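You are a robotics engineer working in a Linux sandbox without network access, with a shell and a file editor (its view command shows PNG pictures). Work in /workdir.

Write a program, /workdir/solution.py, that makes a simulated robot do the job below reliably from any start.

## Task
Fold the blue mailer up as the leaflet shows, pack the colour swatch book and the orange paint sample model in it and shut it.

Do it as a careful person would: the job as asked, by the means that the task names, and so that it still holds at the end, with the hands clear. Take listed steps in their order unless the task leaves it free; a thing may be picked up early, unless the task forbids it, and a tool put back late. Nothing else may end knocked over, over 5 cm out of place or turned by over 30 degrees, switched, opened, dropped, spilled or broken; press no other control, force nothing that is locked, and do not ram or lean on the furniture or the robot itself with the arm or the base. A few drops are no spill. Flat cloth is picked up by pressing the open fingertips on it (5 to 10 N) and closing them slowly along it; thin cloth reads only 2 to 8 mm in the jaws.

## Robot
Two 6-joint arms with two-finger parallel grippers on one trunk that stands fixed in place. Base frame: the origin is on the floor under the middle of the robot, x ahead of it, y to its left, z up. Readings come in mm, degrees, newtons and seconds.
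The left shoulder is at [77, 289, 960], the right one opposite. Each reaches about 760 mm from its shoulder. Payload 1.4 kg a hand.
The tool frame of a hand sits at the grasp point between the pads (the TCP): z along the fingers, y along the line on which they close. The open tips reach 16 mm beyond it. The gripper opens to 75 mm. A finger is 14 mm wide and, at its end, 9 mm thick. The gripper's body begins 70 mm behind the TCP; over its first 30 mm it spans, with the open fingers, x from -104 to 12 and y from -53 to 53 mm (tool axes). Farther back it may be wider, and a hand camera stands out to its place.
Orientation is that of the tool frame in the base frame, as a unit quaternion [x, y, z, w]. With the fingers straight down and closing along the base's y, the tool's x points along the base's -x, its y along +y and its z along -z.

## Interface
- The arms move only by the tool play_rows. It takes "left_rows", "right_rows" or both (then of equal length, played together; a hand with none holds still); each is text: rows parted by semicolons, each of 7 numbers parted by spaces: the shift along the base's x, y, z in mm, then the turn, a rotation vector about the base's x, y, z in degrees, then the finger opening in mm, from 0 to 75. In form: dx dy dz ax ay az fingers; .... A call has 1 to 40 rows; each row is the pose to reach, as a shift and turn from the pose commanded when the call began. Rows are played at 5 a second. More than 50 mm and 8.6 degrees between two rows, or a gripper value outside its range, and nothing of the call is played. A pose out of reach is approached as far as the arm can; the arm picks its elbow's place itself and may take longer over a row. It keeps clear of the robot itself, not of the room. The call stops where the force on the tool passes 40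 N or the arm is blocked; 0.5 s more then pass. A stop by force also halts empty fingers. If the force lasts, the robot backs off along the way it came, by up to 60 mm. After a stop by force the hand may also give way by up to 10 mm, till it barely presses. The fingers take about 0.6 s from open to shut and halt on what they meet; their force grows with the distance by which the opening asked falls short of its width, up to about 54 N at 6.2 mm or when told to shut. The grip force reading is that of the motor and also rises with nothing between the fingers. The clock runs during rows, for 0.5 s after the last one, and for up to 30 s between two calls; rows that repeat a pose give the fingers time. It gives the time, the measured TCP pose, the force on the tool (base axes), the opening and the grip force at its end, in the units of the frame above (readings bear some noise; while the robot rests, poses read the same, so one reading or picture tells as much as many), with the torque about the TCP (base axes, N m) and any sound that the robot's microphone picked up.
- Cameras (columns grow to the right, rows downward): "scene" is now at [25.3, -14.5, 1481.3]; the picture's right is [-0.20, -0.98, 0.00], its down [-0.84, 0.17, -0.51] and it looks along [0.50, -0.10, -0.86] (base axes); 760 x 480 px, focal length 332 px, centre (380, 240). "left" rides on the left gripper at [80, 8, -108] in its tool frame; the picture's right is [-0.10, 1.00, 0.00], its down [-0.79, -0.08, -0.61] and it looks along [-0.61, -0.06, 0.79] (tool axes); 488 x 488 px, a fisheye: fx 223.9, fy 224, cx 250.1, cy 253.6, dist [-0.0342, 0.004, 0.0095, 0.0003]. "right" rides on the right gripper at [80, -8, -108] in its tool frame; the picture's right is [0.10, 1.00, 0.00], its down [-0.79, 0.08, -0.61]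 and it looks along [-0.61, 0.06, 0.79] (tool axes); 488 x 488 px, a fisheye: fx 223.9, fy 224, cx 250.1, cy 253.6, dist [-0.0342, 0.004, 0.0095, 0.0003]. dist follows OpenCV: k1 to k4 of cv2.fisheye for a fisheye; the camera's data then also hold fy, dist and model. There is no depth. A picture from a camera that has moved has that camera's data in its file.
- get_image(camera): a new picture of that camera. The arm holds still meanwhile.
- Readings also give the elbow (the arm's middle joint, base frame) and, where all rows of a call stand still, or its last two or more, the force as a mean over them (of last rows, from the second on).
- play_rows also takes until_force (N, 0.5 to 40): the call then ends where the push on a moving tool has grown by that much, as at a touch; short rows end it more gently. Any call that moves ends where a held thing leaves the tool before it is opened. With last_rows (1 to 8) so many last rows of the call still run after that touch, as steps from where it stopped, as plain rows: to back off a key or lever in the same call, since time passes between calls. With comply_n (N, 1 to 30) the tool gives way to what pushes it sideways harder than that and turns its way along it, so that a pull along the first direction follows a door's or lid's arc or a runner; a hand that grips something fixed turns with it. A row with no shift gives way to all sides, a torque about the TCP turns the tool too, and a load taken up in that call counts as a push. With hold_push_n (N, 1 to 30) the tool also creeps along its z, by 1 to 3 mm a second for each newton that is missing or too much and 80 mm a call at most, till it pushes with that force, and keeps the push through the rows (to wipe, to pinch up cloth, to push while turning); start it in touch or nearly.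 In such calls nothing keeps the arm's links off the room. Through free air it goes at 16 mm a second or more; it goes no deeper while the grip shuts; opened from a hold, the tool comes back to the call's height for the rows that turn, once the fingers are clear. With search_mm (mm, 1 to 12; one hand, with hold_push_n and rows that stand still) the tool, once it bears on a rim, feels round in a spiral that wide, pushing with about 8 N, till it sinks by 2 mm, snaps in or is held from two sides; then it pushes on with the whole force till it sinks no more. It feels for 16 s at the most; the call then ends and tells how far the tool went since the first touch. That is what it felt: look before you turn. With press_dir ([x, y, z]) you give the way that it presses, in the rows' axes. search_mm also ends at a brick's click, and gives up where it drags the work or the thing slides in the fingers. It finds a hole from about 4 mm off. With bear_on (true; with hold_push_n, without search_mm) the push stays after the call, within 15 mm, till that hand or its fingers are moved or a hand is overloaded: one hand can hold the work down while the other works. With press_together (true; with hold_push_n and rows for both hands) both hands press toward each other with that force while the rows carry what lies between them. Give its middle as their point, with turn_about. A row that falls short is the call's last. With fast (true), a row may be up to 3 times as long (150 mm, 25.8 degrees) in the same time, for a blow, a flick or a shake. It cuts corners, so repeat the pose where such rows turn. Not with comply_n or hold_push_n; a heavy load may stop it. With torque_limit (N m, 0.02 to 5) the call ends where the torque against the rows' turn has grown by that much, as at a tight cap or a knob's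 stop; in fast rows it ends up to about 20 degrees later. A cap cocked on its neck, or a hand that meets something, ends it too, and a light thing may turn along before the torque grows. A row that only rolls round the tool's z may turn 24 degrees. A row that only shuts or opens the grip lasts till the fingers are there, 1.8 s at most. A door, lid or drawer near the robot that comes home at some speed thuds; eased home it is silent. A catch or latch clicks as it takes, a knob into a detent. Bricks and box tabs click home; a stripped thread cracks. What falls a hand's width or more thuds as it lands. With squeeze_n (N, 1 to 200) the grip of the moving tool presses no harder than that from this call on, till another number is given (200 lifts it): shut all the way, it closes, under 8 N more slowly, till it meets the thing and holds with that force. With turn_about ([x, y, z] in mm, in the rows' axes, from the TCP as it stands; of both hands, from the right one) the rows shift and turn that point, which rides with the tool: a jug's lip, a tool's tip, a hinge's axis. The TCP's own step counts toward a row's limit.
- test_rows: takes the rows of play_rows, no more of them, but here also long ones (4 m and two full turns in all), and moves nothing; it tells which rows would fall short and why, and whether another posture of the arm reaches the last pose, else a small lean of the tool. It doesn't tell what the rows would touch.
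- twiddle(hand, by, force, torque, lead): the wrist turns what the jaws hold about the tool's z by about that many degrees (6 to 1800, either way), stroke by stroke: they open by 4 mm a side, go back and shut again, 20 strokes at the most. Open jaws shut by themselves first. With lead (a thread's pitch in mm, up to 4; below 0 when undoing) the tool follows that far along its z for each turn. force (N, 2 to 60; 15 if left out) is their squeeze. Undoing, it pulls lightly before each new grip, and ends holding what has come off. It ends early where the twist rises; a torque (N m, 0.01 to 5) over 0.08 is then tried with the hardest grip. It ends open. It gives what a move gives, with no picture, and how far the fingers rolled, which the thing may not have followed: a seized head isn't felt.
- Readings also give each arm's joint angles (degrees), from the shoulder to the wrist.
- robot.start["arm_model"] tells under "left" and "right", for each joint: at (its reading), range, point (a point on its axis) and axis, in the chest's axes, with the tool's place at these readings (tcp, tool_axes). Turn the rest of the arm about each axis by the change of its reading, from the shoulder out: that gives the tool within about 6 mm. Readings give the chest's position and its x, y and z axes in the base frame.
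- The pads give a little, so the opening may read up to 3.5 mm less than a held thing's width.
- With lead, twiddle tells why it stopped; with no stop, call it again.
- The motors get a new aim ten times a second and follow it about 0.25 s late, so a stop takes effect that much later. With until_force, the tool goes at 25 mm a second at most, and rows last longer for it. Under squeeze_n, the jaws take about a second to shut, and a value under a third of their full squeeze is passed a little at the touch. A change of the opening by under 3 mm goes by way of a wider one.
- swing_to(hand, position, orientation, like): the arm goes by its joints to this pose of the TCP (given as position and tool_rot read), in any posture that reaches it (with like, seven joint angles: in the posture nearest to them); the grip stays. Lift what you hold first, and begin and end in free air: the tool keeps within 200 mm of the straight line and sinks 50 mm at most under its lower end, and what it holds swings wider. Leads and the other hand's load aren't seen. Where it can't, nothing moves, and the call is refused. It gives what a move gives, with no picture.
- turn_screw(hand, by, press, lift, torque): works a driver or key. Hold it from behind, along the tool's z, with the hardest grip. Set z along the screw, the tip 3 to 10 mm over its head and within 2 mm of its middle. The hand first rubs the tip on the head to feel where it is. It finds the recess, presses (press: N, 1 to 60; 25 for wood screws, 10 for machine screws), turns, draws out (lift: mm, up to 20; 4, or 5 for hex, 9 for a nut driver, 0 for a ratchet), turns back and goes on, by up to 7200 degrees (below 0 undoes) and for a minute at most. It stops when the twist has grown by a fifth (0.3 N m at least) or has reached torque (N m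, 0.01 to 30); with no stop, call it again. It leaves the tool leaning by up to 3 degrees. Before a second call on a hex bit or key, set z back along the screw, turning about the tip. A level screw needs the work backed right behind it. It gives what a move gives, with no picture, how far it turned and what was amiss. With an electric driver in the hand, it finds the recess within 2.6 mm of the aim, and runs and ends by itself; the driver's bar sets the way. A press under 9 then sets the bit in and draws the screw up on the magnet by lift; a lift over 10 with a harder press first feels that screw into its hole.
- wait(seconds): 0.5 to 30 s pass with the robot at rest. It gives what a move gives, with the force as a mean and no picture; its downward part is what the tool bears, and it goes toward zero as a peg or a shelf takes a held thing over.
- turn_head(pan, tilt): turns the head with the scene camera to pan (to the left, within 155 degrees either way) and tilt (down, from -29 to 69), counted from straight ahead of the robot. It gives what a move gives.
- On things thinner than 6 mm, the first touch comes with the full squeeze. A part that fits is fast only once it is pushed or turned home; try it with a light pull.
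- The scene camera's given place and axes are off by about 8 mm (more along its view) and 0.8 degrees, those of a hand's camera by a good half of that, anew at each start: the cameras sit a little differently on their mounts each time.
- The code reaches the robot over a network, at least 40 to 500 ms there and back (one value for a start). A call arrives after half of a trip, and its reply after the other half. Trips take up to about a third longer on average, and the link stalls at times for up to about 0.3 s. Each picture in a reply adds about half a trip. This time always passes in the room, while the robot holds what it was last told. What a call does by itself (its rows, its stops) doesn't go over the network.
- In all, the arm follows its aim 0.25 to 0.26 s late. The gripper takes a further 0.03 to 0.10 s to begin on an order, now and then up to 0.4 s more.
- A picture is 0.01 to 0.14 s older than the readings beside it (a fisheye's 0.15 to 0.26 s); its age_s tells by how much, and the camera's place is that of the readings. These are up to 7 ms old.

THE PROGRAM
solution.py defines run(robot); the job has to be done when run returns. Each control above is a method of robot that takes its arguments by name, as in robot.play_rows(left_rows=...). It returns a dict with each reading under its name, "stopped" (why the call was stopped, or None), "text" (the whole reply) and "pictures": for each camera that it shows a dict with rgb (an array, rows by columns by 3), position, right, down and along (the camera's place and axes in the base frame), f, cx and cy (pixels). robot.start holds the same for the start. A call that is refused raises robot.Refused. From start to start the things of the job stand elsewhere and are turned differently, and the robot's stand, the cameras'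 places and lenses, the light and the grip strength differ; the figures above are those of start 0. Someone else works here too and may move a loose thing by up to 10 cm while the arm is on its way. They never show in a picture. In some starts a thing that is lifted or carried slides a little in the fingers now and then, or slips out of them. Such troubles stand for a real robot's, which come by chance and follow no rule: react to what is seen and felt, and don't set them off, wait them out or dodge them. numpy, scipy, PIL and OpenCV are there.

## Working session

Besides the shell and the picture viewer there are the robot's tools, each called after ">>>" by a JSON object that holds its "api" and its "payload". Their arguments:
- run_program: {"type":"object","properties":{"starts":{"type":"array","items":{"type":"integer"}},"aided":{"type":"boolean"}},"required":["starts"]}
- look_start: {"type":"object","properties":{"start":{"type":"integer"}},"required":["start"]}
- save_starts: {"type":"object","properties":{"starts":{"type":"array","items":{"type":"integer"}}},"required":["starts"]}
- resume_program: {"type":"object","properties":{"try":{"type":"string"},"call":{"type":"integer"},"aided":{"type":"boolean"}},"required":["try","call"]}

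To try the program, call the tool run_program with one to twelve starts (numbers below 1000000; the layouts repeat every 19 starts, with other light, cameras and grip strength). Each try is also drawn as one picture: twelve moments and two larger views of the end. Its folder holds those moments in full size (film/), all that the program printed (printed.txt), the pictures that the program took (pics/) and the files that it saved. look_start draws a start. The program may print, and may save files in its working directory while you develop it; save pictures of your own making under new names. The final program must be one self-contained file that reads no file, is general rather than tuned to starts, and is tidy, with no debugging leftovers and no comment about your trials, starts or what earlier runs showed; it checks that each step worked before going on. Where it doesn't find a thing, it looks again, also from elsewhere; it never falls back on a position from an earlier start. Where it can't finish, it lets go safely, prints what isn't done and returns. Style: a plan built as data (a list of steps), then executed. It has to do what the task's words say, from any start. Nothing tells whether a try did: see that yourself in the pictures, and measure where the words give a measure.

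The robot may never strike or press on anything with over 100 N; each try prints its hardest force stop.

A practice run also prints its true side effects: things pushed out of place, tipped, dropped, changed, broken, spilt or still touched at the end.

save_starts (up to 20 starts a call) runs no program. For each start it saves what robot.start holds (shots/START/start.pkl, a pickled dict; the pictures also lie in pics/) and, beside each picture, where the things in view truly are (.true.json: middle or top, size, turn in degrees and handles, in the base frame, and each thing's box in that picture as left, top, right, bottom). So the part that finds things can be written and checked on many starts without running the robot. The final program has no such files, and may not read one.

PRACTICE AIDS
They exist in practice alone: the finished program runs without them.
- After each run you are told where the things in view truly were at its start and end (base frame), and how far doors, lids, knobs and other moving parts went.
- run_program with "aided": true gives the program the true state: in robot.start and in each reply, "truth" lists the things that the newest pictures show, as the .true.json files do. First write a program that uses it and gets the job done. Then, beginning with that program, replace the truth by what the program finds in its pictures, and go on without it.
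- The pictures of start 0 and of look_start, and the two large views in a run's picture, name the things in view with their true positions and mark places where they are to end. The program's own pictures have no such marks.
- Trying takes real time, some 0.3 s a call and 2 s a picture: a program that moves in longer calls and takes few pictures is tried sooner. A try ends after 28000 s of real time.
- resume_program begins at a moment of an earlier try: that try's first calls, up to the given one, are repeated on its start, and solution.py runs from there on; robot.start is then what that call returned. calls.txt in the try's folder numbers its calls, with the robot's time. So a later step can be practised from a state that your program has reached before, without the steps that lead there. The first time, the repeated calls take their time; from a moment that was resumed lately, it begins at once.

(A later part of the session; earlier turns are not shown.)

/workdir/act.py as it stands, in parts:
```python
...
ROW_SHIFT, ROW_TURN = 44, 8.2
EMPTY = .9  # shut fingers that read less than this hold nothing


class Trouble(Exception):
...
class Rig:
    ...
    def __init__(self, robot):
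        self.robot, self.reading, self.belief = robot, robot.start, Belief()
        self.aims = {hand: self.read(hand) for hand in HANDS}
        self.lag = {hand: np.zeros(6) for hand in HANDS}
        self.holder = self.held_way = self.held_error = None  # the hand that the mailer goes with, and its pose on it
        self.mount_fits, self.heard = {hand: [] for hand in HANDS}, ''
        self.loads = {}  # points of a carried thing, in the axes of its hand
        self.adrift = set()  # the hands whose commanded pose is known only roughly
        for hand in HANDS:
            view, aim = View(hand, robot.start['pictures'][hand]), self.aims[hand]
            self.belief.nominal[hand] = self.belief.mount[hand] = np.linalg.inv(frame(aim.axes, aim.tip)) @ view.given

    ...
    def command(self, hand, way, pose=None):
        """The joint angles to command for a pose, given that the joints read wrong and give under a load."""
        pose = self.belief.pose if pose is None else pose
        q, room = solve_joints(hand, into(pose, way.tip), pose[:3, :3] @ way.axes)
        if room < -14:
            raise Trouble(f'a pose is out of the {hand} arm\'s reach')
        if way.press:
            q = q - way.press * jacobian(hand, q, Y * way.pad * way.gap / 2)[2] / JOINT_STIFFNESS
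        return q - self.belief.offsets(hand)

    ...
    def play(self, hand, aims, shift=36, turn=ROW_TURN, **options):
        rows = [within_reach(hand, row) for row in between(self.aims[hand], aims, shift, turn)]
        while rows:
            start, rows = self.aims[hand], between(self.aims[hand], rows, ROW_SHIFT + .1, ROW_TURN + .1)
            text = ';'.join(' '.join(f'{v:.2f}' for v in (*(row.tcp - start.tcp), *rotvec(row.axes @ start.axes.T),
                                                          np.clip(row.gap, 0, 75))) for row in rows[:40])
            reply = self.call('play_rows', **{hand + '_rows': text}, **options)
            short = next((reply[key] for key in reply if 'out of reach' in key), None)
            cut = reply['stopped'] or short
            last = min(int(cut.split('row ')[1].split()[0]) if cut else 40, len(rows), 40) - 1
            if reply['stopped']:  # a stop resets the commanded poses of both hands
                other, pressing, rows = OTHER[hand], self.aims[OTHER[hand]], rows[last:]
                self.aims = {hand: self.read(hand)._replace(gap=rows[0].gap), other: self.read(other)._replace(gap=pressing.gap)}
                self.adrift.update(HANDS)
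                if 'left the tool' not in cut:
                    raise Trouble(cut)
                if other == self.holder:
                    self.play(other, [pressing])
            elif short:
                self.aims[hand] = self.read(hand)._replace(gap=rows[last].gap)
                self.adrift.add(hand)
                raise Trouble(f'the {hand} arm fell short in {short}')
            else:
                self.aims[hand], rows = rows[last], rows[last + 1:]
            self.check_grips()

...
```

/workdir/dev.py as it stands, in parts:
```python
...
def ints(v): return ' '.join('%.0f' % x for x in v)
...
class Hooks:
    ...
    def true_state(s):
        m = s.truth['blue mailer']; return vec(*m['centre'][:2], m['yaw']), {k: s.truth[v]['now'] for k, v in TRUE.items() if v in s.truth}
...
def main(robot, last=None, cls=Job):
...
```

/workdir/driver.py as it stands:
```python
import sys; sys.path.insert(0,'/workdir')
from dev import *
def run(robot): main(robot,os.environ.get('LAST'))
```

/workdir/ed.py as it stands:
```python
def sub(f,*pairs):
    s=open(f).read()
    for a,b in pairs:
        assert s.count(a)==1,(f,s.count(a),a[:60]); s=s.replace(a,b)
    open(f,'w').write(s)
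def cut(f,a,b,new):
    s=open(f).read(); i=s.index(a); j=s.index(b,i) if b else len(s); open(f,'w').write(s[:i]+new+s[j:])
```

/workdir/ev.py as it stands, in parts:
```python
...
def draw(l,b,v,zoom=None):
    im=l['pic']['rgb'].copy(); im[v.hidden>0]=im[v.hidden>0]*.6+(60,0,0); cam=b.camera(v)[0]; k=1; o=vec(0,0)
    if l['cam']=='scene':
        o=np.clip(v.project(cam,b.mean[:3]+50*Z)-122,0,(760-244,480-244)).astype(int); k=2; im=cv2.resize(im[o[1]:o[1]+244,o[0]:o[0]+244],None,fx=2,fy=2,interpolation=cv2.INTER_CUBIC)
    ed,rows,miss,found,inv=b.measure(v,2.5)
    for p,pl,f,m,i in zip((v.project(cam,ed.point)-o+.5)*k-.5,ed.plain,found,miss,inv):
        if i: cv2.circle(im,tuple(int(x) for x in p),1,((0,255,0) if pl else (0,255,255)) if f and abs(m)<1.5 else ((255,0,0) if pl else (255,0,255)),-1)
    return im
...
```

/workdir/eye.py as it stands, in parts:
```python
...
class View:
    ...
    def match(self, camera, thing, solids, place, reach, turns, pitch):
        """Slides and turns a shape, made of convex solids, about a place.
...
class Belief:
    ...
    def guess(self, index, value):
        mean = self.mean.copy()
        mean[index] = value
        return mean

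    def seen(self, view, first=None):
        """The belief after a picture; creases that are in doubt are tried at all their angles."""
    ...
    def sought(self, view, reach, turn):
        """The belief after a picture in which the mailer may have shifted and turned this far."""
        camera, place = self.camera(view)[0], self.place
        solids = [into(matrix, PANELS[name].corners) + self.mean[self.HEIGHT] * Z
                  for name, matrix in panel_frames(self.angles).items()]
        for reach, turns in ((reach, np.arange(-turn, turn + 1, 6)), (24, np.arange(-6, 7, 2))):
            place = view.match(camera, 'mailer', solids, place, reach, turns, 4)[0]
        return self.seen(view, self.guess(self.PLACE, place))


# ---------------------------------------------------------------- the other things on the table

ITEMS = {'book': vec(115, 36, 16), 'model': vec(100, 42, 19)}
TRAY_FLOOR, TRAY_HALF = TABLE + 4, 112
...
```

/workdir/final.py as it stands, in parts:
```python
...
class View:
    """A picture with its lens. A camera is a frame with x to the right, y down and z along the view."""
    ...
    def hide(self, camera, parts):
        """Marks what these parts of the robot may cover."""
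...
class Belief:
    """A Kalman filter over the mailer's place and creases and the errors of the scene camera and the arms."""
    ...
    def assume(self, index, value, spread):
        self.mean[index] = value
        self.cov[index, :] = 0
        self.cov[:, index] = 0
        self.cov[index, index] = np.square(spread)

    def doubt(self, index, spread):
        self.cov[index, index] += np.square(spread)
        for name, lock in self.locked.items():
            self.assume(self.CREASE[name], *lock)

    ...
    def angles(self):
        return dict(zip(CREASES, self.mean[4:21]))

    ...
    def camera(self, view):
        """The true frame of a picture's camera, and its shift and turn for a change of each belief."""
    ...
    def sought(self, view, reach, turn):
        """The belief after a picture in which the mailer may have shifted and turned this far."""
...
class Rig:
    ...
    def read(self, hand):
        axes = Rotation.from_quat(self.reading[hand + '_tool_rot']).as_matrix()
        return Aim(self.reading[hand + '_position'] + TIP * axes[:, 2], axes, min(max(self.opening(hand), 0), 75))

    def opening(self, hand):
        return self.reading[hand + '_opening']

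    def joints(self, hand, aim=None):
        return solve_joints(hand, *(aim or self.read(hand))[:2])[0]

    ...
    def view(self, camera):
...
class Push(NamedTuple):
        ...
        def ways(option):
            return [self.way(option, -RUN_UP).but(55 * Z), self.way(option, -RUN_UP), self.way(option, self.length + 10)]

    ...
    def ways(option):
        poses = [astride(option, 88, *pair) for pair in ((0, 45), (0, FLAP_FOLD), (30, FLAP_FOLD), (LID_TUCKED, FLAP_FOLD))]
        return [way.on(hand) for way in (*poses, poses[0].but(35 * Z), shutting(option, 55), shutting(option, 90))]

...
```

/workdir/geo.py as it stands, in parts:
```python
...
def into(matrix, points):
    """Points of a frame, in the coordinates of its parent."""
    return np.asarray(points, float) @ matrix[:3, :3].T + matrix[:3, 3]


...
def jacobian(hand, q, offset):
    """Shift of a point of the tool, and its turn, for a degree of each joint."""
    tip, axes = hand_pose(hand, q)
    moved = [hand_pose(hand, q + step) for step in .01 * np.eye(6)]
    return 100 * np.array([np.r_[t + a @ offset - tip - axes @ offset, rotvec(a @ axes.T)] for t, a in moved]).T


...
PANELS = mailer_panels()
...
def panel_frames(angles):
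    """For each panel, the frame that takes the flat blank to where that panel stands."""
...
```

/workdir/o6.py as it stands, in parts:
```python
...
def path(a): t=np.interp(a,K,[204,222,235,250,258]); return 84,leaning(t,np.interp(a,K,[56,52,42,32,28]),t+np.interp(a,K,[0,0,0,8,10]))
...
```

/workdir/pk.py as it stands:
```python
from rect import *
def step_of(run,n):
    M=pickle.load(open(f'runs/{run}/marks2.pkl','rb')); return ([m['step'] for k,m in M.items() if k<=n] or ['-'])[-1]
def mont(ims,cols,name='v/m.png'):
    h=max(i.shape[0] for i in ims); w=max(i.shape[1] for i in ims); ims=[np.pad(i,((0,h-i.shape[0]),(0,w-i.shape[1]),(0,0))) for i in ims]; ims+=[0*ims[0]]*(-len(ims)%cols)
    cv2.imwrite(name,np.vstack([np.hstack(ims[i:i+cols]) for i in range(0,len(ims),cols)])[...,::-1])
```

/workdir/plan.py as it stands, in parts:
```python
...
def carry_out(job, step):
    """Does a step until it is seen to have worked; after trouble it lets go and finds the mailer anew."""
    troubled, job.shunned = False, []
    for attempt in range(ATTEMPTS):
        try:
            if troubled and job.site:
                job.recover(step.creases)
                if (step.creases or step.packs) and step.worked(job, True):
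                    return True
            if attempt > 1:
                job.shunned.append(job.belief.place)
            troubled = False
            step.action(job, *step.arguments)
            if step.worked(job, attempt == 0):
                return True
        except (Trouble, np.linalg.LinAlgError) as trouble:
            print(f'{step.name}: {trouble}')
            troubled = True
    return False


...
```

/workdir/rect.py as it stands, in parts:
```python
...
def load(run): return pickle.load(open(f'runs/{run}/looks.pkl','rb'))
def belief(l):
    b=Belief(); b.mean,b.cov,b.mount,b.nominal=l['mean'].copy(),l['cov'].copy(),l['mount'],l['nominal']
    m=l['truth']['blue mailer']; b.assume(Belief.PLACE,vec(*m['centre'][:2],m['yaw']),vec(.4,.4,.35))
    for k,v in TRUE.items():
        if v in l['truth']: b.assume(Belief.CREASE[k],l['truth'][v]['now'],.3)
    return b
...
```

```bash
cd /workdir; cat > solution.py <<'E'
import sys; sys.path.insert(0,'/workdir')
from dev import *
plan.ATTEMPTS=2
class Exp(Job):
    def go(self, hand, *ways, **k):
        before=self.read(hand).tcp
        try: super().go(hand,*ways,**k)
        finally:
            if ways[-1].press>10:
                r=self.reading; print('  ',self.n,len(ways),'e',self.aims[hand].tcp-self.read(hand).tcp,'m',self.read(hand).tcp-before,'q',self.joints(hand,self.aims[hand])-self.joints(hand),'F',r[hand+'_force'],r.get(hand+'_mean force'),'op',self.opening(hand),'lag',self.lag[hand],ints(self.true_state()[0]))
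    def scoop(self,*a): raise KeyboardInterrupt
def run(robot): main(robot,'front wall',Exp)
E
```

```text
(no output)
```

>>> {"api": "run_program", "payload": {"starts": [182], "aided": true}}

```text
start 182: the program ran to its end; ended at 192 s after 85 calls; force stops 0; side effects: none; picture: runs/049_start182/film.png
truly, at the start (base frame, mm): blue mailer middle [512.0, 85.0, 741.0], turned 43.0 degrees; colour swatch book middle [416.0, -222.0, 752.0], turned 142.0 degrees; blue mailer inside top [509.0, 88.0, 743.0], turned 43.0 degrees; orange paint sample model middle [460.0, -160.0, 753.0], turned 147.0 degrees; blue mailer tuck flap middle [350.0, 261.0, 741.0], turned to -0.0 degrees (shut 90.0, open 0.0); blue mailer right lid wing middle [475.0, 272.0, 741.0], turned to 0.0 degrees (shut 90.0, open 0.0); blue mailer lid middle [402.0, 205.0, 741.0], turned to -0.0 degrees (shut 90.0, open 0.0); white sample tray middle [437.0, -192.0, 745.0], turned 144.0 degrees; blue mailer left lid wing middle [329.0, 138.0, 741.0], turned to 0.0 degrees (shut 90.0, open 0.0); blue mailer right back ear middle [536.0, 217.0, 741.0], turned to 0.0 degrees (shut 90.0, open 0.0); blue mailer back wall middle [456.0, 146.0, 741.0], turned to -0.0 degrees (shut 90.0, open 0.0)
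truly, at the end (base frame, mm): blue mailer middle [420.0, 99.0, 742.0], turned 40.0 degrees; colour swatch book middle [416.0, -222.0, 752.0], turned 142.0 degrees; blue mailer inside top [417.0, 102.0, 743.0], turned 40.0 degrees; orange paint sample model middle [460.0, -160.0, 753.0], turned 147.0 degrees; blue mailer front wall middle [470.0, 38.0, 754.0], turned to 25.3 degrees (shut 90.0, open 0.0); blue mailer right front ear middle [552.0, 108.0, 754.0], turned to 0.0 degrees (shut 90.0, open 0.0); blue mailer right outer wall middle [511.0, 175.0, 742.0], turned to 0.6 degrees (shut 90.0, open 0.0); blue mailer right wall top middle [537.0, 197.0, 742.0], turned to -0.0 degrees (shut 90.0, open 0.0); blue mailer left front ear middle [387.0, -30.0, 754.0], turned to 0.1 degrees (shut 90.0, open 0.0); blue mailer right inner wall middle [563.0, 218.0, 742.0], turned to -0.0 degrees (shut 90.0, open 0.0); blue mailer back wall middle [367.0, 162.0, 742.0], turned to -0.0 degrees (shut 90.0, open 0.0); blue mailer right back ear middle [451.0, 229.0, 742.0], turned to 0.2 degrees (shut 90.0, open 0.0); blue mailer left outer wall middle [329.0, 23.0, 742.0], turned to 0.1 degrees (shut 90.0, open 0.0); blue mailer left wall top middle [303.0, 1.0, 742.0], turned to -0.0 degrees (shut 90.0, open 0.0); blue mailer tuck flap middle [267.0, 282.0, 741.0], turned to 0.0 degrees (shut 90.0, open 0.0); blue mailer left inner wall middle [277.0, -20.0, 742.0], turned to 0.0 degrees (shut 90.0, open 0.0)
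truly, parts that move: blue mailer tuck flap turns from 90 (shut) to 0 (open) degrees: -0 at the start, -0 to -0 on the way, 0 at the end; blue mailer right lid wing turns from 90 (shut) to 0 (open) degrees: 0 at the start, 0 to 0 on the way, 0 at the end; blue mailer lid turns from 90 (shut) to 0 (open) degrees: -0 at the start, -0 to -0 on the way, -0 at the end; blue mailer left lid wing turns from 90 (shut) to 0 (open) degrees: 0 at the start, 0 to 0 on the way, 0 at the end; blue mailer right back ear turns from 90 (shut) to 0 (open) degrees: 0 at the start, 0 to 0.2 on the way, 0.2 at the end; blue mailer back wall turns from 90 (shut) to 0 (open) degrees: -0 at the start, -0 to 0.1 on the way, -0 at the end; blue mailer left back ear turns from 90 (shut) to 0 (open) degrees: 0 at the start, 0 to 0.2 on the way, 0.2 at the end; blue mailer left inner wall turns from 90 (shut) to 0 (open) degrees: -0 at the start, -0 to -0 on the way, 0 at the end
```

```bash
cd /workdir; cat runs/049_start182/log.txt | cut -c1-240
```

```text
11 look right 0.99 [-11 -3 -2]
15 -- survey err[1 -1 y0] | 
16 == survey err[1 -1 y0] |  at 512 85 43 site 282 734 433 -198
23 pushed [470. 134.  41.] l[-28 -52 1] F[-0 -4 3] op0 err[5 62 y-3] | 
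27 found err[2 -1 y0] |  at 470 134 40 site 282 734 433 -198
33 pushed [415.  98.  38.] l[161 27 4] F[5 -1 3] op0 err[-58 2 y-0] | 
37 found err[1 -2 y0] |  at 417 96 40 site 282 734 433 -198
43 touch [1.4 1.6] r[52 -80 3] F[-3 0 9] op75 err[2 -1 y0] | 
47 STOP stopped in row 17 (right hand): the arm was blocked (hand on something outs
   47 3 e [0. 0. 0.] m [ 0.8  1.5 -0.3] q [0. 0. 0. 0. 0. 0.] F [1.0, 1.0, 0.0] None op 75.1 lag [ 0.  -0.4 -0.1  0.1 -0.2 -0. ] 417 97 40
TROUBLE ['fold_front:388', 'take:319', 'lift_edge:255']
front wall: stopped in row 17 (right hand): the arm was blocked (hand on something outside); the commanded pose is now the measured one
47 BEFORE err[2 -1 y0] | 
55 AFTER err[2 -1 y0] |  at 417 97 40 site 282 734 433 -198
62 touch [0.1 0.2] r[53 -80 3] F[-0 1 9] op75 err[1 -1 y0] | 
   66 3 e [-64.9 -75.3 -94.4] m [-5.7 -4.4 -9.2] q [-0.8  8.2  3.7  9.3  3.  -1.5] F [-2.4, 1.6, 20.9] None op 75.0 lag [-0.1 -0.1 -0.3  0.3 -0.2  0.1] 417 97 40
   67 3 e [-73.9 -64.2 -93.6] m [-1.1  0.  -1. ] q [-0.3  7.6  4.8  8.2 -0.1  0.5] F [1.1, 1.0, 19.5] [-1.54, -1.46, 19.97] op 63.3 lag [-0.1 -0.1 -0.3  0.3 -0.2  0.1] 419 95 40
67 squeezed 5.8 r[46 -79 -2] F[-2 -0 20] op63 err[1 -3 y0] | 
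   68 15 e [ -65.5  -35.7 -110.7] m [-11.2  17.3  23. ] q [ 0.9  8.7  3.2  5.7 -9.2  1.7] F [0.4, -2.8, 20.1] [0.17, -3.16, 20.71] op 55.8 lag [-0.1 -0.1 -0.3  0.3 -0.2  0.1] 419 95 39
68 lift 8.6 r[51 -70 21] F[-2 -3 21] op56 err[1 -3 y-1] | F=40
   78 3 e [ -68.6  -78.5 -101.2] m [-4.4 -3.3 -6.8] q [-1.   8.5  4.6  8.6  2.4 -1.3] F [-4.1, 0.5, 21.2] None op 75.0 lag [-0.   0.4  0.1  0.1  0.   0.2] 418 98 40
   79 3 e [ -80.8  -65.3 -101.6] m [ 2.  -2.1  0.4] q [-0.   8.4  5.1  8.4 -0.   0.4] F [-3.1, -2.5, 21.3] [-1.49, -0.86, 21.09] op 57.0 lag [-0.   0.4  0.1  0.1  0.   0.2] 422 94 39
79 squeezed 2.6 r[48 -83 -1] F[-2 0 21] op57 err[-1 -5 y-1] | F=15
   80 15 e [ -68.3  -37.8 -117.9] m [-16.   19.8  20.9] q [  0.7   8.7   4.4   4.9 -10.6   2.1] F [0.0, -0.9, 22.6] [-0.37, -2.71, 22.78] op 53.3 lag [-0.   0.4  0.1  0.1  0.   0.2] 422 95 39
80 lift 10.1 r[50 -69 20] F[-2 -2 23] op53 err[-0 -4 y-1] | F=58
FAILED KeyboardInterrupt() ['whole:122', 'carry_out:55', 'action:116', 'fold_front:388', 'take:317', 'scoop:11']
83 END err[-1 1 y0] | F=25 col[-209 -243 11 y102 t0] ora[-136 -224 12 y107 t0]
t 187.4 {}
marks survey:1 front wall:17
```

```bash
cd /workdir; export OMP_NUM_THREADS=1 OPENBLAS_NUM_THREADS=1; cat > e6.py <<'E'
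from ed import *
sub('act.py',("EMPTY = .9  # shut fingers that read less than this hold nothing\n","""EMPTY = .9  # shut fingers that read less than this hold nothing
LEASH = 132  # a command that lies farther beyond the hand makes the arm count as blocked
"""),
("""        self.adrift = set()  # the hands whose commanded pose is known only roughly
""","""        self.adrift = set()  # the hands whose commanded pose is known only roughly
        self.vigour = 1  # the share of the planned forces that is used
"""),
("""            q = q - way.press * jacobian(hand, q, Y * way.pad * way.gap / 2)[2] / JOINT_STIFFNESS
""","""            motion = jacobian(hand, q, Y * way.pad * way.gap / 2)[:3]
            give = motion[2] / JOINT_STIFFNESS
            q = q - give * self.vigour * min(way.press, LEASH / np.linalg.norm(motion @ give))
"""),
("""                if 'left the tool' not in cut:
""","""                if 'blocked' in cut:
                    self.vigour = max(self.vigour - .08, .8)
                if 'left the tool' not in cut:
"""))
sub('plan.py',("troubled, job.shunned = False, []","troubled, job.shunned, job.vigour = False, [], 1"))
E
python3 e6.py; ls runs/047_start173/pics | grep png | tail -32 | tr '\n' ' '; cat mont.py | head -30
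```

```text
460_right.png 464_left.png 482_left.png 483_scene.png 490_right.png 497_right.png 499_scene.png 501_left.png 502_scene.png 509_right.png 510_scene.png 518_right.png 530_right.png 537_scene.png 539_scene.png 541_scene.png 543_left.png 546_right.png 549_scene.png 551_scene.png 553_scene.png 555_left.png 558_right.png 560_scene.png 562_left.png 569_right.png 575_right.png 586_right.png 590_right.png 595_right.png 605_right.png 608_scene.png import sys,glob,cv2,numpy as np,os
# usage: mont.py run cols scale pattern...
run=sorted(glob.glob('/workdir/runs/*'))[-1] if sys.argv[1]=='-' else glob.glob('/workdir/runs/'+sys.argv[1]+'*')[0]
cols=int(sys.argv[2]); sc=float(sys.argv[3]); fs=[]
crop=os.environ.get('CROP')
for p in sys.argv[4:]: fs+=sorted(glob.glob(run+'/'+(p if '/' in p else 'pics/'+p)+'.png'))
ims=[]
for f in fs:
    im=cv2.imread(f); im=(255*np.clip(im/np.percentile(im,97),0,1)**.75).astype(np.uint8)
    if crop and im.shape[1]!=488: a=list(map(int,crop.split(','))); im=im[a[1]:a[3],a[0]:a[2]]; im=cv2.resize(im,None,fx=488/im.shape[0],fy=488/im.shape[0],interpolation=cv2.INTER_CUBIC)
    im=cv2.resize(im,None,fx=sc,fy=sc,interpolation=cv2.INTER_CUBIC if sc>1 else cv2.INTER_AREA); cv2.putText(im,os.path.basename(f)[:-4],(4,16),0,.55,(0,255,255),2); ims.append(im)
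H=max(i.shape[0] for i in ims);W=max(i.shape[1] for i in ims); rows=-(-len(ims)//cols)
o=np.zeros((rows*H,cols*W,3),np.uint8)
for k,i in enumerate(ims): o[k//cols*H:k//cols*H+i.shape[0],k%cols*W:k%cols*W+i.shape[1]]=i
cv2.imwrite('/workdir/v/m.png',o); print(run,len(fs),o.shape)
```

```bash
cd /workdir; export OMP_NUM_THREADS=1; CROP=130,40,570,480 python3 mont.py 047_start173 5 .7 '518_*' '530_*' '537_*' '539_*' '541_*' '543_*' '546_*' '549_*' '553_*' '555_*' '560_*' '562_*' '569_*' '575_*' '586_*' '590_*' '595_*' '605_*' '608_*'
```

```text
/workdir/runs/047_start173 19 (1368, 1710, 3)
```

View /workdir/v/m.png

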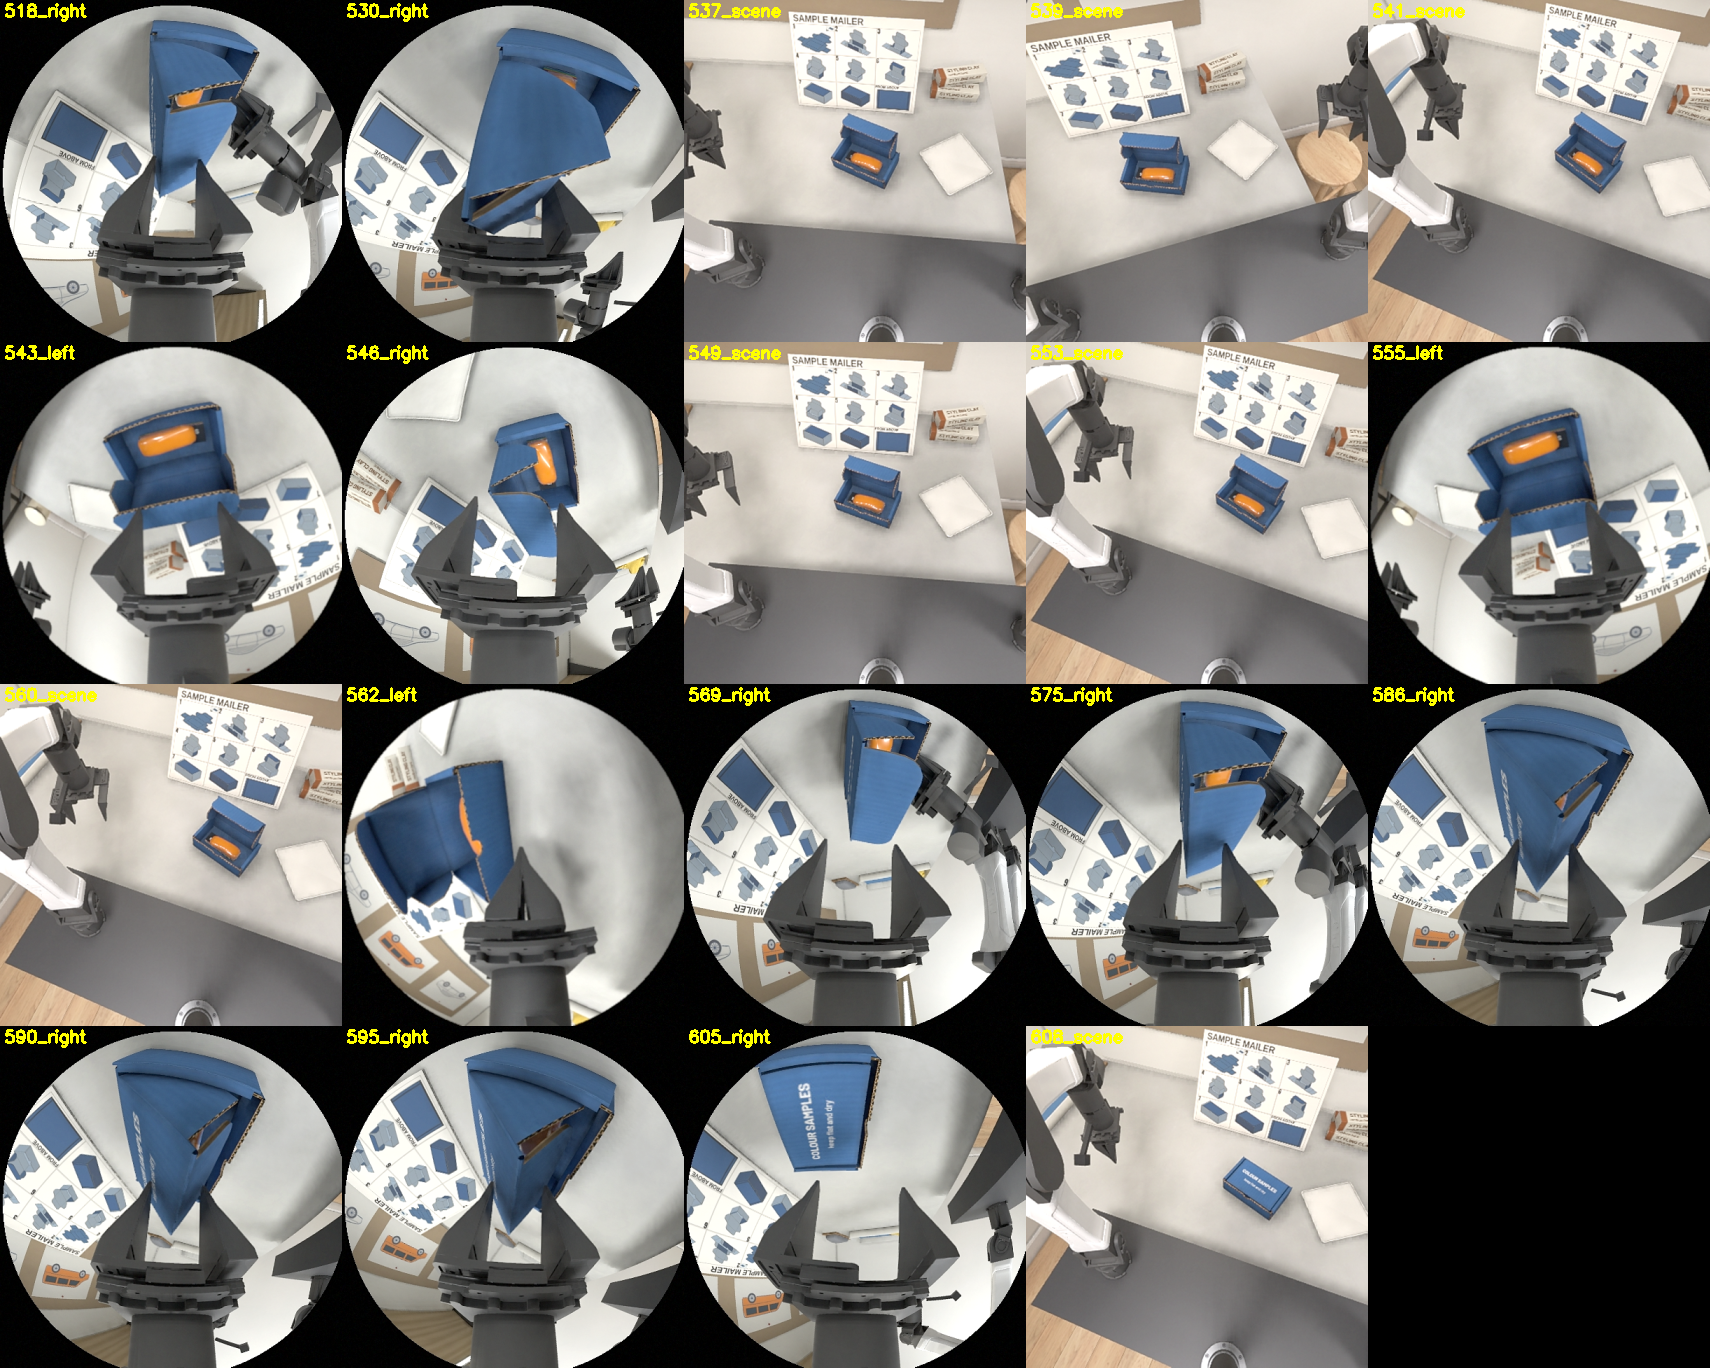

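```bash
cd /workdir; export OMP_NUM_THREADS=1 OPENBLAS_NUM_THREADS=1; cat > rf.py <<'E'
from ev import *
from PIL import Image
def pic(run,name):
    d=json.load(open(f'runs/{run}/pics/{name}.json')); d['rgb']=np.array(Image.open(f'runs/{run}/pics/{name}.png').convert('RGB')); return d
if __name__=='__main__':
  print({k:v for k,v in pic('047_start173','537_scene').items() if k!='rgb'})
  ims=[]
  for name in ('537_scene','541_scene','560_scene'):
    p=pic('047_start173',name); b=Belief()
    b.locked={k:v for s in plan.PLAN for k,v in s.locks.items()}
    b.assume(b.PLACE,vec(420,60,-90),vec(5,5,3)); b.assume(b.CREASE['lid'],24,12); b.assume(b.CREASE['flap'],70,12)
    b.doubt([b.CREASE['lid'],b.CREASE['flap']],25); b.doubt(b.PLACE,vec(75,75,30))
    v=View('scene',p); v.hide(b.camera(v)[0],[]); t=time.time(); f=b.sought(v,150,60)
    print(name,f.place,'%.2f'%f.share,'lid %.0f flap %.0f wings %.0f %.0f'%tuple(f.angles[k] for k in ('lid','flap','left wing','right wing')),time.time()-t)
    ims.append(draw(dict(pic=p,cam='scene'),f,v))
  mont(ims,3)
E
timeout 300 python3 rf.py
```

```text
{'position': [25.7, 6.4, 1480.5], 'right': [0.0889, -0.996, 0.0], 'down': [-0.8625, -0.077, -0.5002], 'along': [0.4983, 0.0445, -0.8659], 'f': 334.8, 'cx': 380.0, 'cy': 240.0, 'age_s': 0.135}
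537_scene [ 427.3   73.4 -110.4] 0.70 lid 14 flap 56 wings 89 90 1.6740262508392334
541_scene [ 428.6   78.8 -111.1] 0.70 lid 14 flap 57 wings 89 89 1.5300209522247314
560_scene [ 443.3   61.2 -108.4] 0.73 lid 17 flap 58 wings 89 91 1.3700315952301025
```

View /workdir/v/m.png

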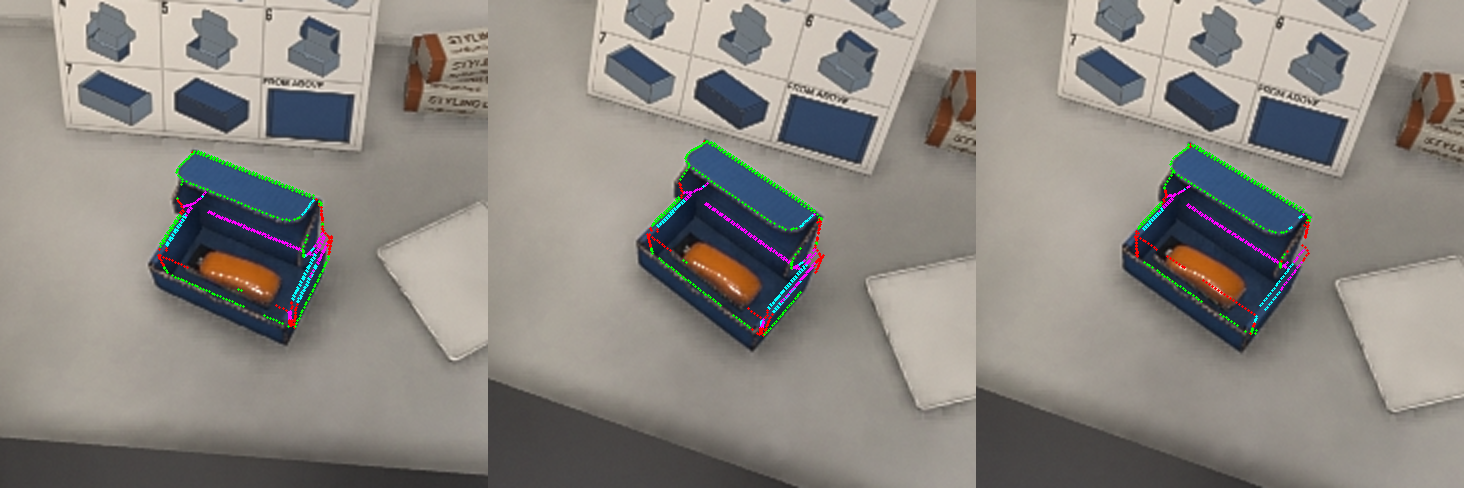

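```bash
cd /workdir; export OMP_NUM_THREADS=1 OPENBLAS_NUM_THREADS=1; cat > e7.py <<'E'
from ed import *
cut('eye.py','''        camera, place = self.camera(view)[0], self.place
        solids = [into(matrix''','''

# ---------------------------------------------------------------- the other things''','''        def trial(lid):
            camera, place = self.camera(view)[0], self.place
            solids = [into(matrix, PANELS[name].corners) + self.mean[self.HEIGHT] * Z
                      for name, matrix in panel_frames({**self.angles, 'lid': lid}).items()]
            for span, turns in ((reach, np.arange(-turn, turn + 1, 6)), (24, np.arange(-6, 7, 2))):
                place = view.match(camera, 'mailer', solids, place, span, turns, 4)[0]
            return self.seen(view, self.guess([*self.PLACE, self.CREASE['lid']], (*place, lid)))

        lid, spread = self.angles['lid'], self.spread('lid')
        others = [angle for angle in (0, 20, 45, 90) if 8 < abs(angle - lid) < 3 * spread and spread > 6]
        return max(map(trial, [lid, *others]), key=lambda belief: belief.merit)
''')
E
python3 e7.py; timeout 300 python3 rf.py
```

```text
{'position': [25.7, 6.4, 1480.5], 'right': [0.0889, -0.996, 0.0], 'down': [-0.8625, -0.077, -0.5002], 'along': [0.4983, 0.0445, -0.8659], 'f': 334.8, 'cx': 380.0, 'cy': 240.0, 'age_s': 0.135}
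537_scene [ 412.2   79.4 -110.8] 0.90 lid 3 flap 68 wings 91 87 6.003815650939941
541_scene [ 413.5   82.  -110.7] 0.89 lid 3 flap 68 wings 91 87 5.796602964401245
560_scene [ 420.5   67.7 -108.7] 0.95 lid 3 flap 72 wings 91 91 5.742229461669922
```

View /workdir/v/m.png

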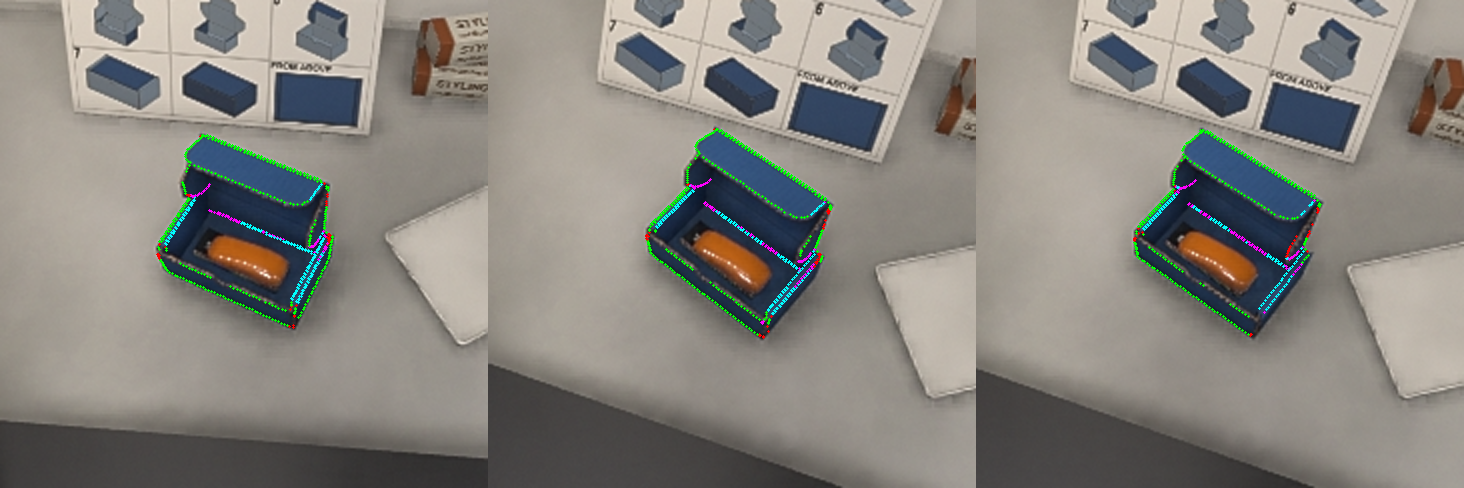

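```bash
cd /workdir; export OMP_NUM_THREADS=1; python3 mont.py 047_start173 3 1.15 '502_*' '509_*' '510_*' '518_*' '530_*' '575_*'; sed -n 468,505p runs/047_start173/calls.txt | awk '{printf "%s:%s:%s ", $1,$2,substr($4,1,4)}'; ls runs/047_start173/film
```

```text
/workdir/runs/047_start173 6 (1122, 2622, 3)
468:1006.0:play 469:1006.4:get_ 470:1007.2:get_ 471:1009.7:play 472:1011.5:play 473:1012.6:play 474:1013.8:play 475:1015.4:play 476:1017.1:play 477:1018.2:play 478:1018.6:get_ 479:1021.5:play 480:1022.8:play 481:1024.9:play 482:1026.4:play 483:1027.5:play 484:1028.8:play 485:1030.1:play 486:1033.0:wait 487:1035.0:play 488:1037.2:play 489:1042.7:play 490:1043.1:get_ 491:1045.1:swin 492:1046.2:swin 493:1047.8:play 494:1049.2:play 495:1053.9:play 496:1055.3:turn 497:1055.7:get_ 498:1059.6:turn 499:1060.0:get_ 500:1063.9:turn 501:1064.3:get_ 502:1069.8:play 503:1070.2:get_ 504:1074.1:play 505:1080.7:play 00_0s.png
01_76s.png
02_165s.png
03_325s.png
04_524s.png
05_654s.png
06_781s.png
07_921s.png
08_1056s.png
09_1090s.png
10_1123s.png
11_1241s.png
```

View /workdir/v/m.png

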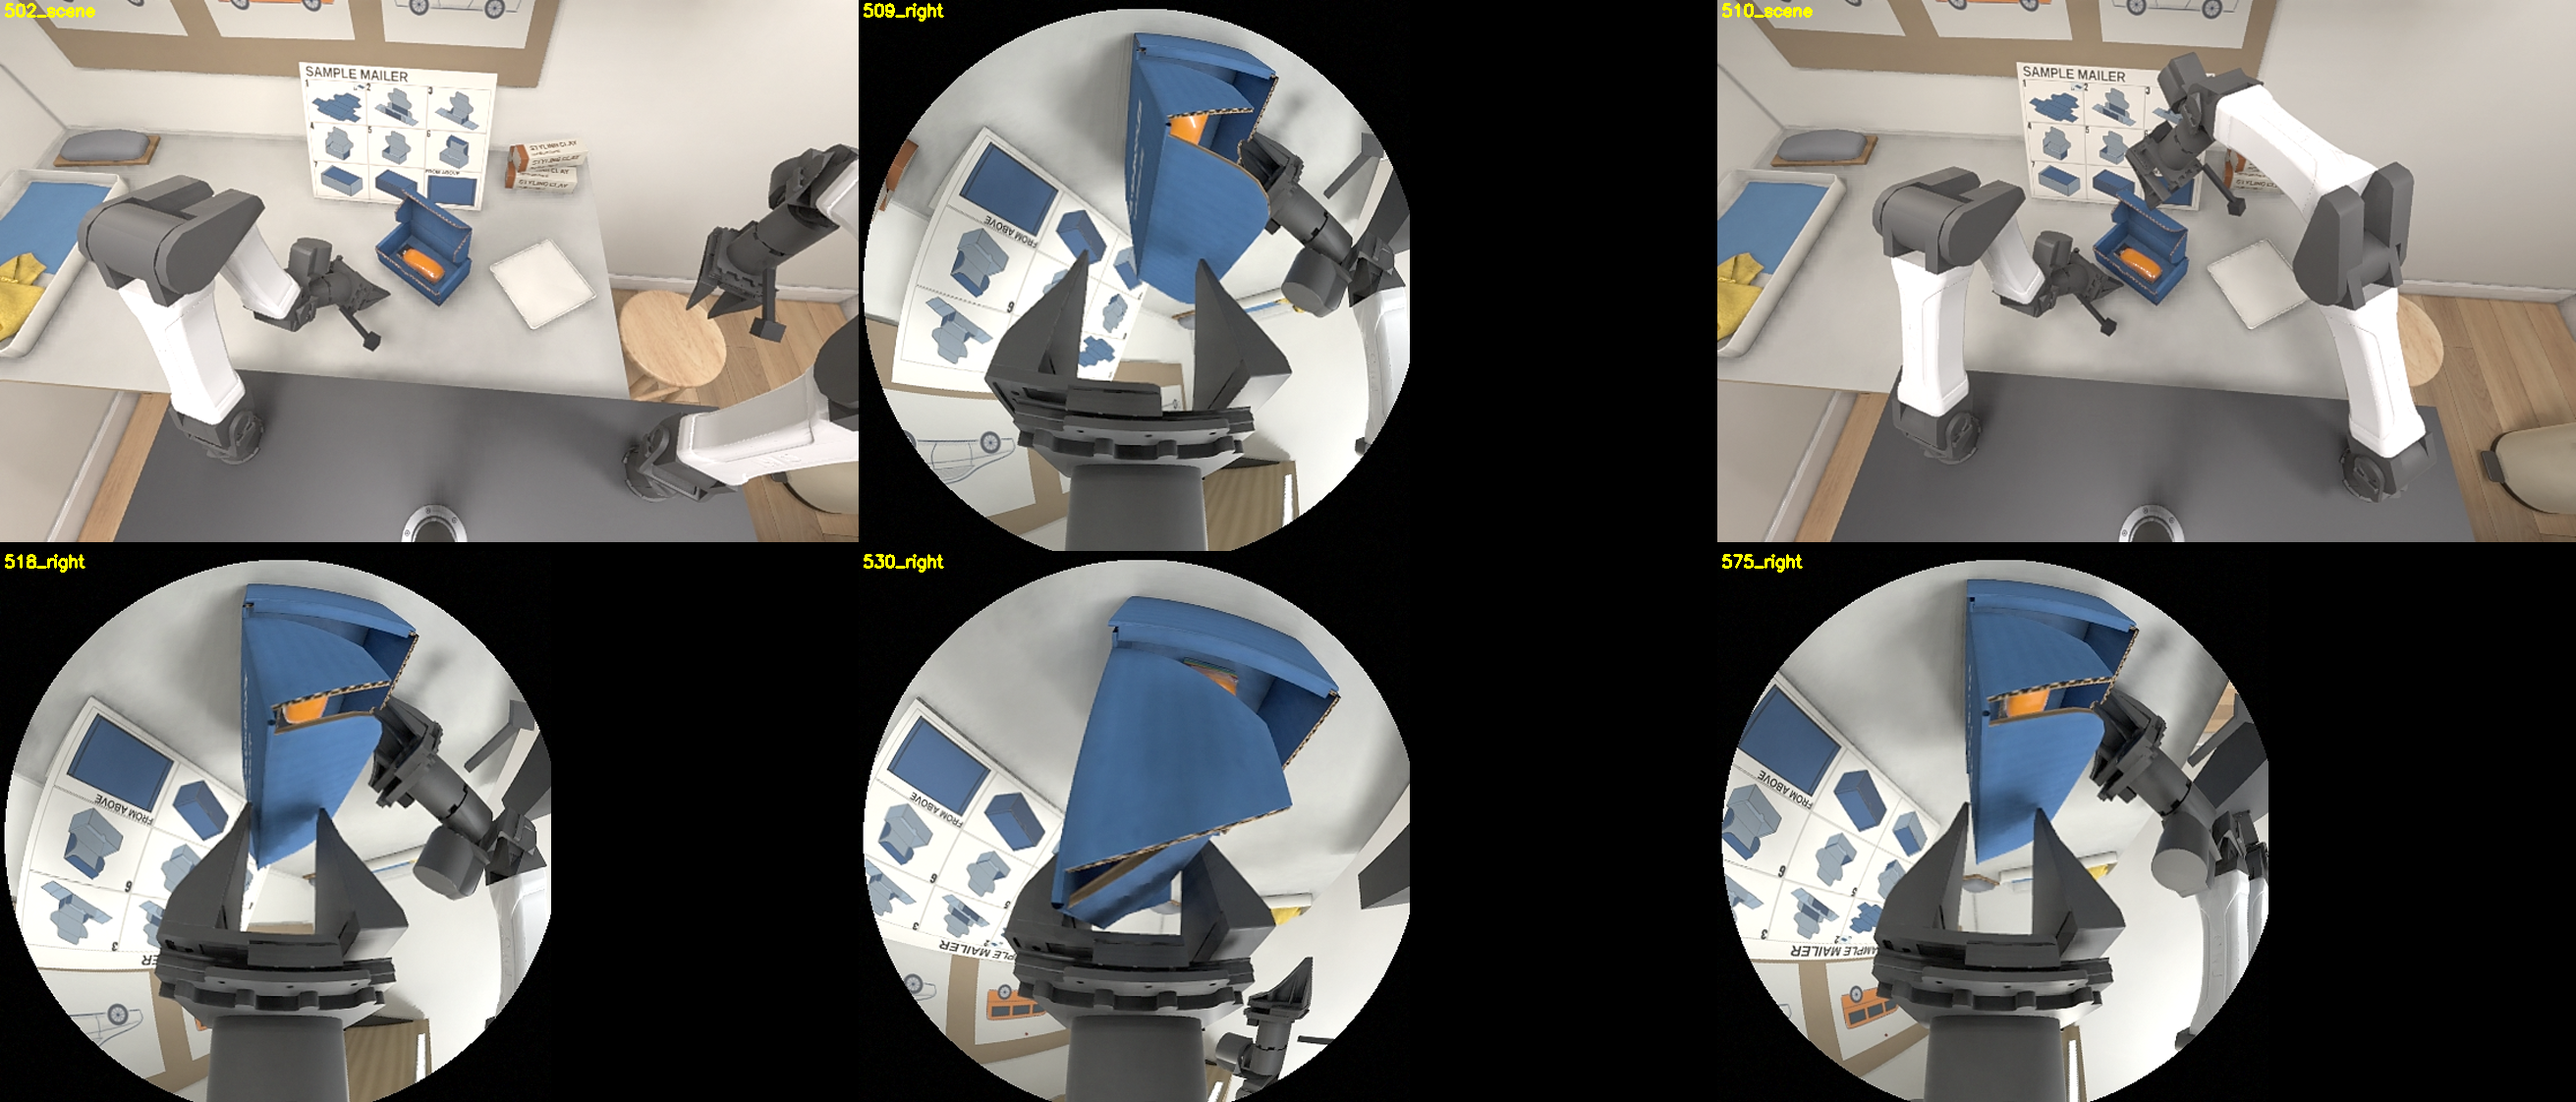

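```bash
cd /workdir; export OMP_NUM_THREADS=1 OPENBLAS_NUM_THREADS=1; python3 build.py; timeout 500 python3 dry.py 11 2>&1 | tail -3; cp driver.py solution.py
```

```text
2218 lines; longest 129 >130: 0
once: ['__eq__']
11 dry 414 calls 1049 s
```

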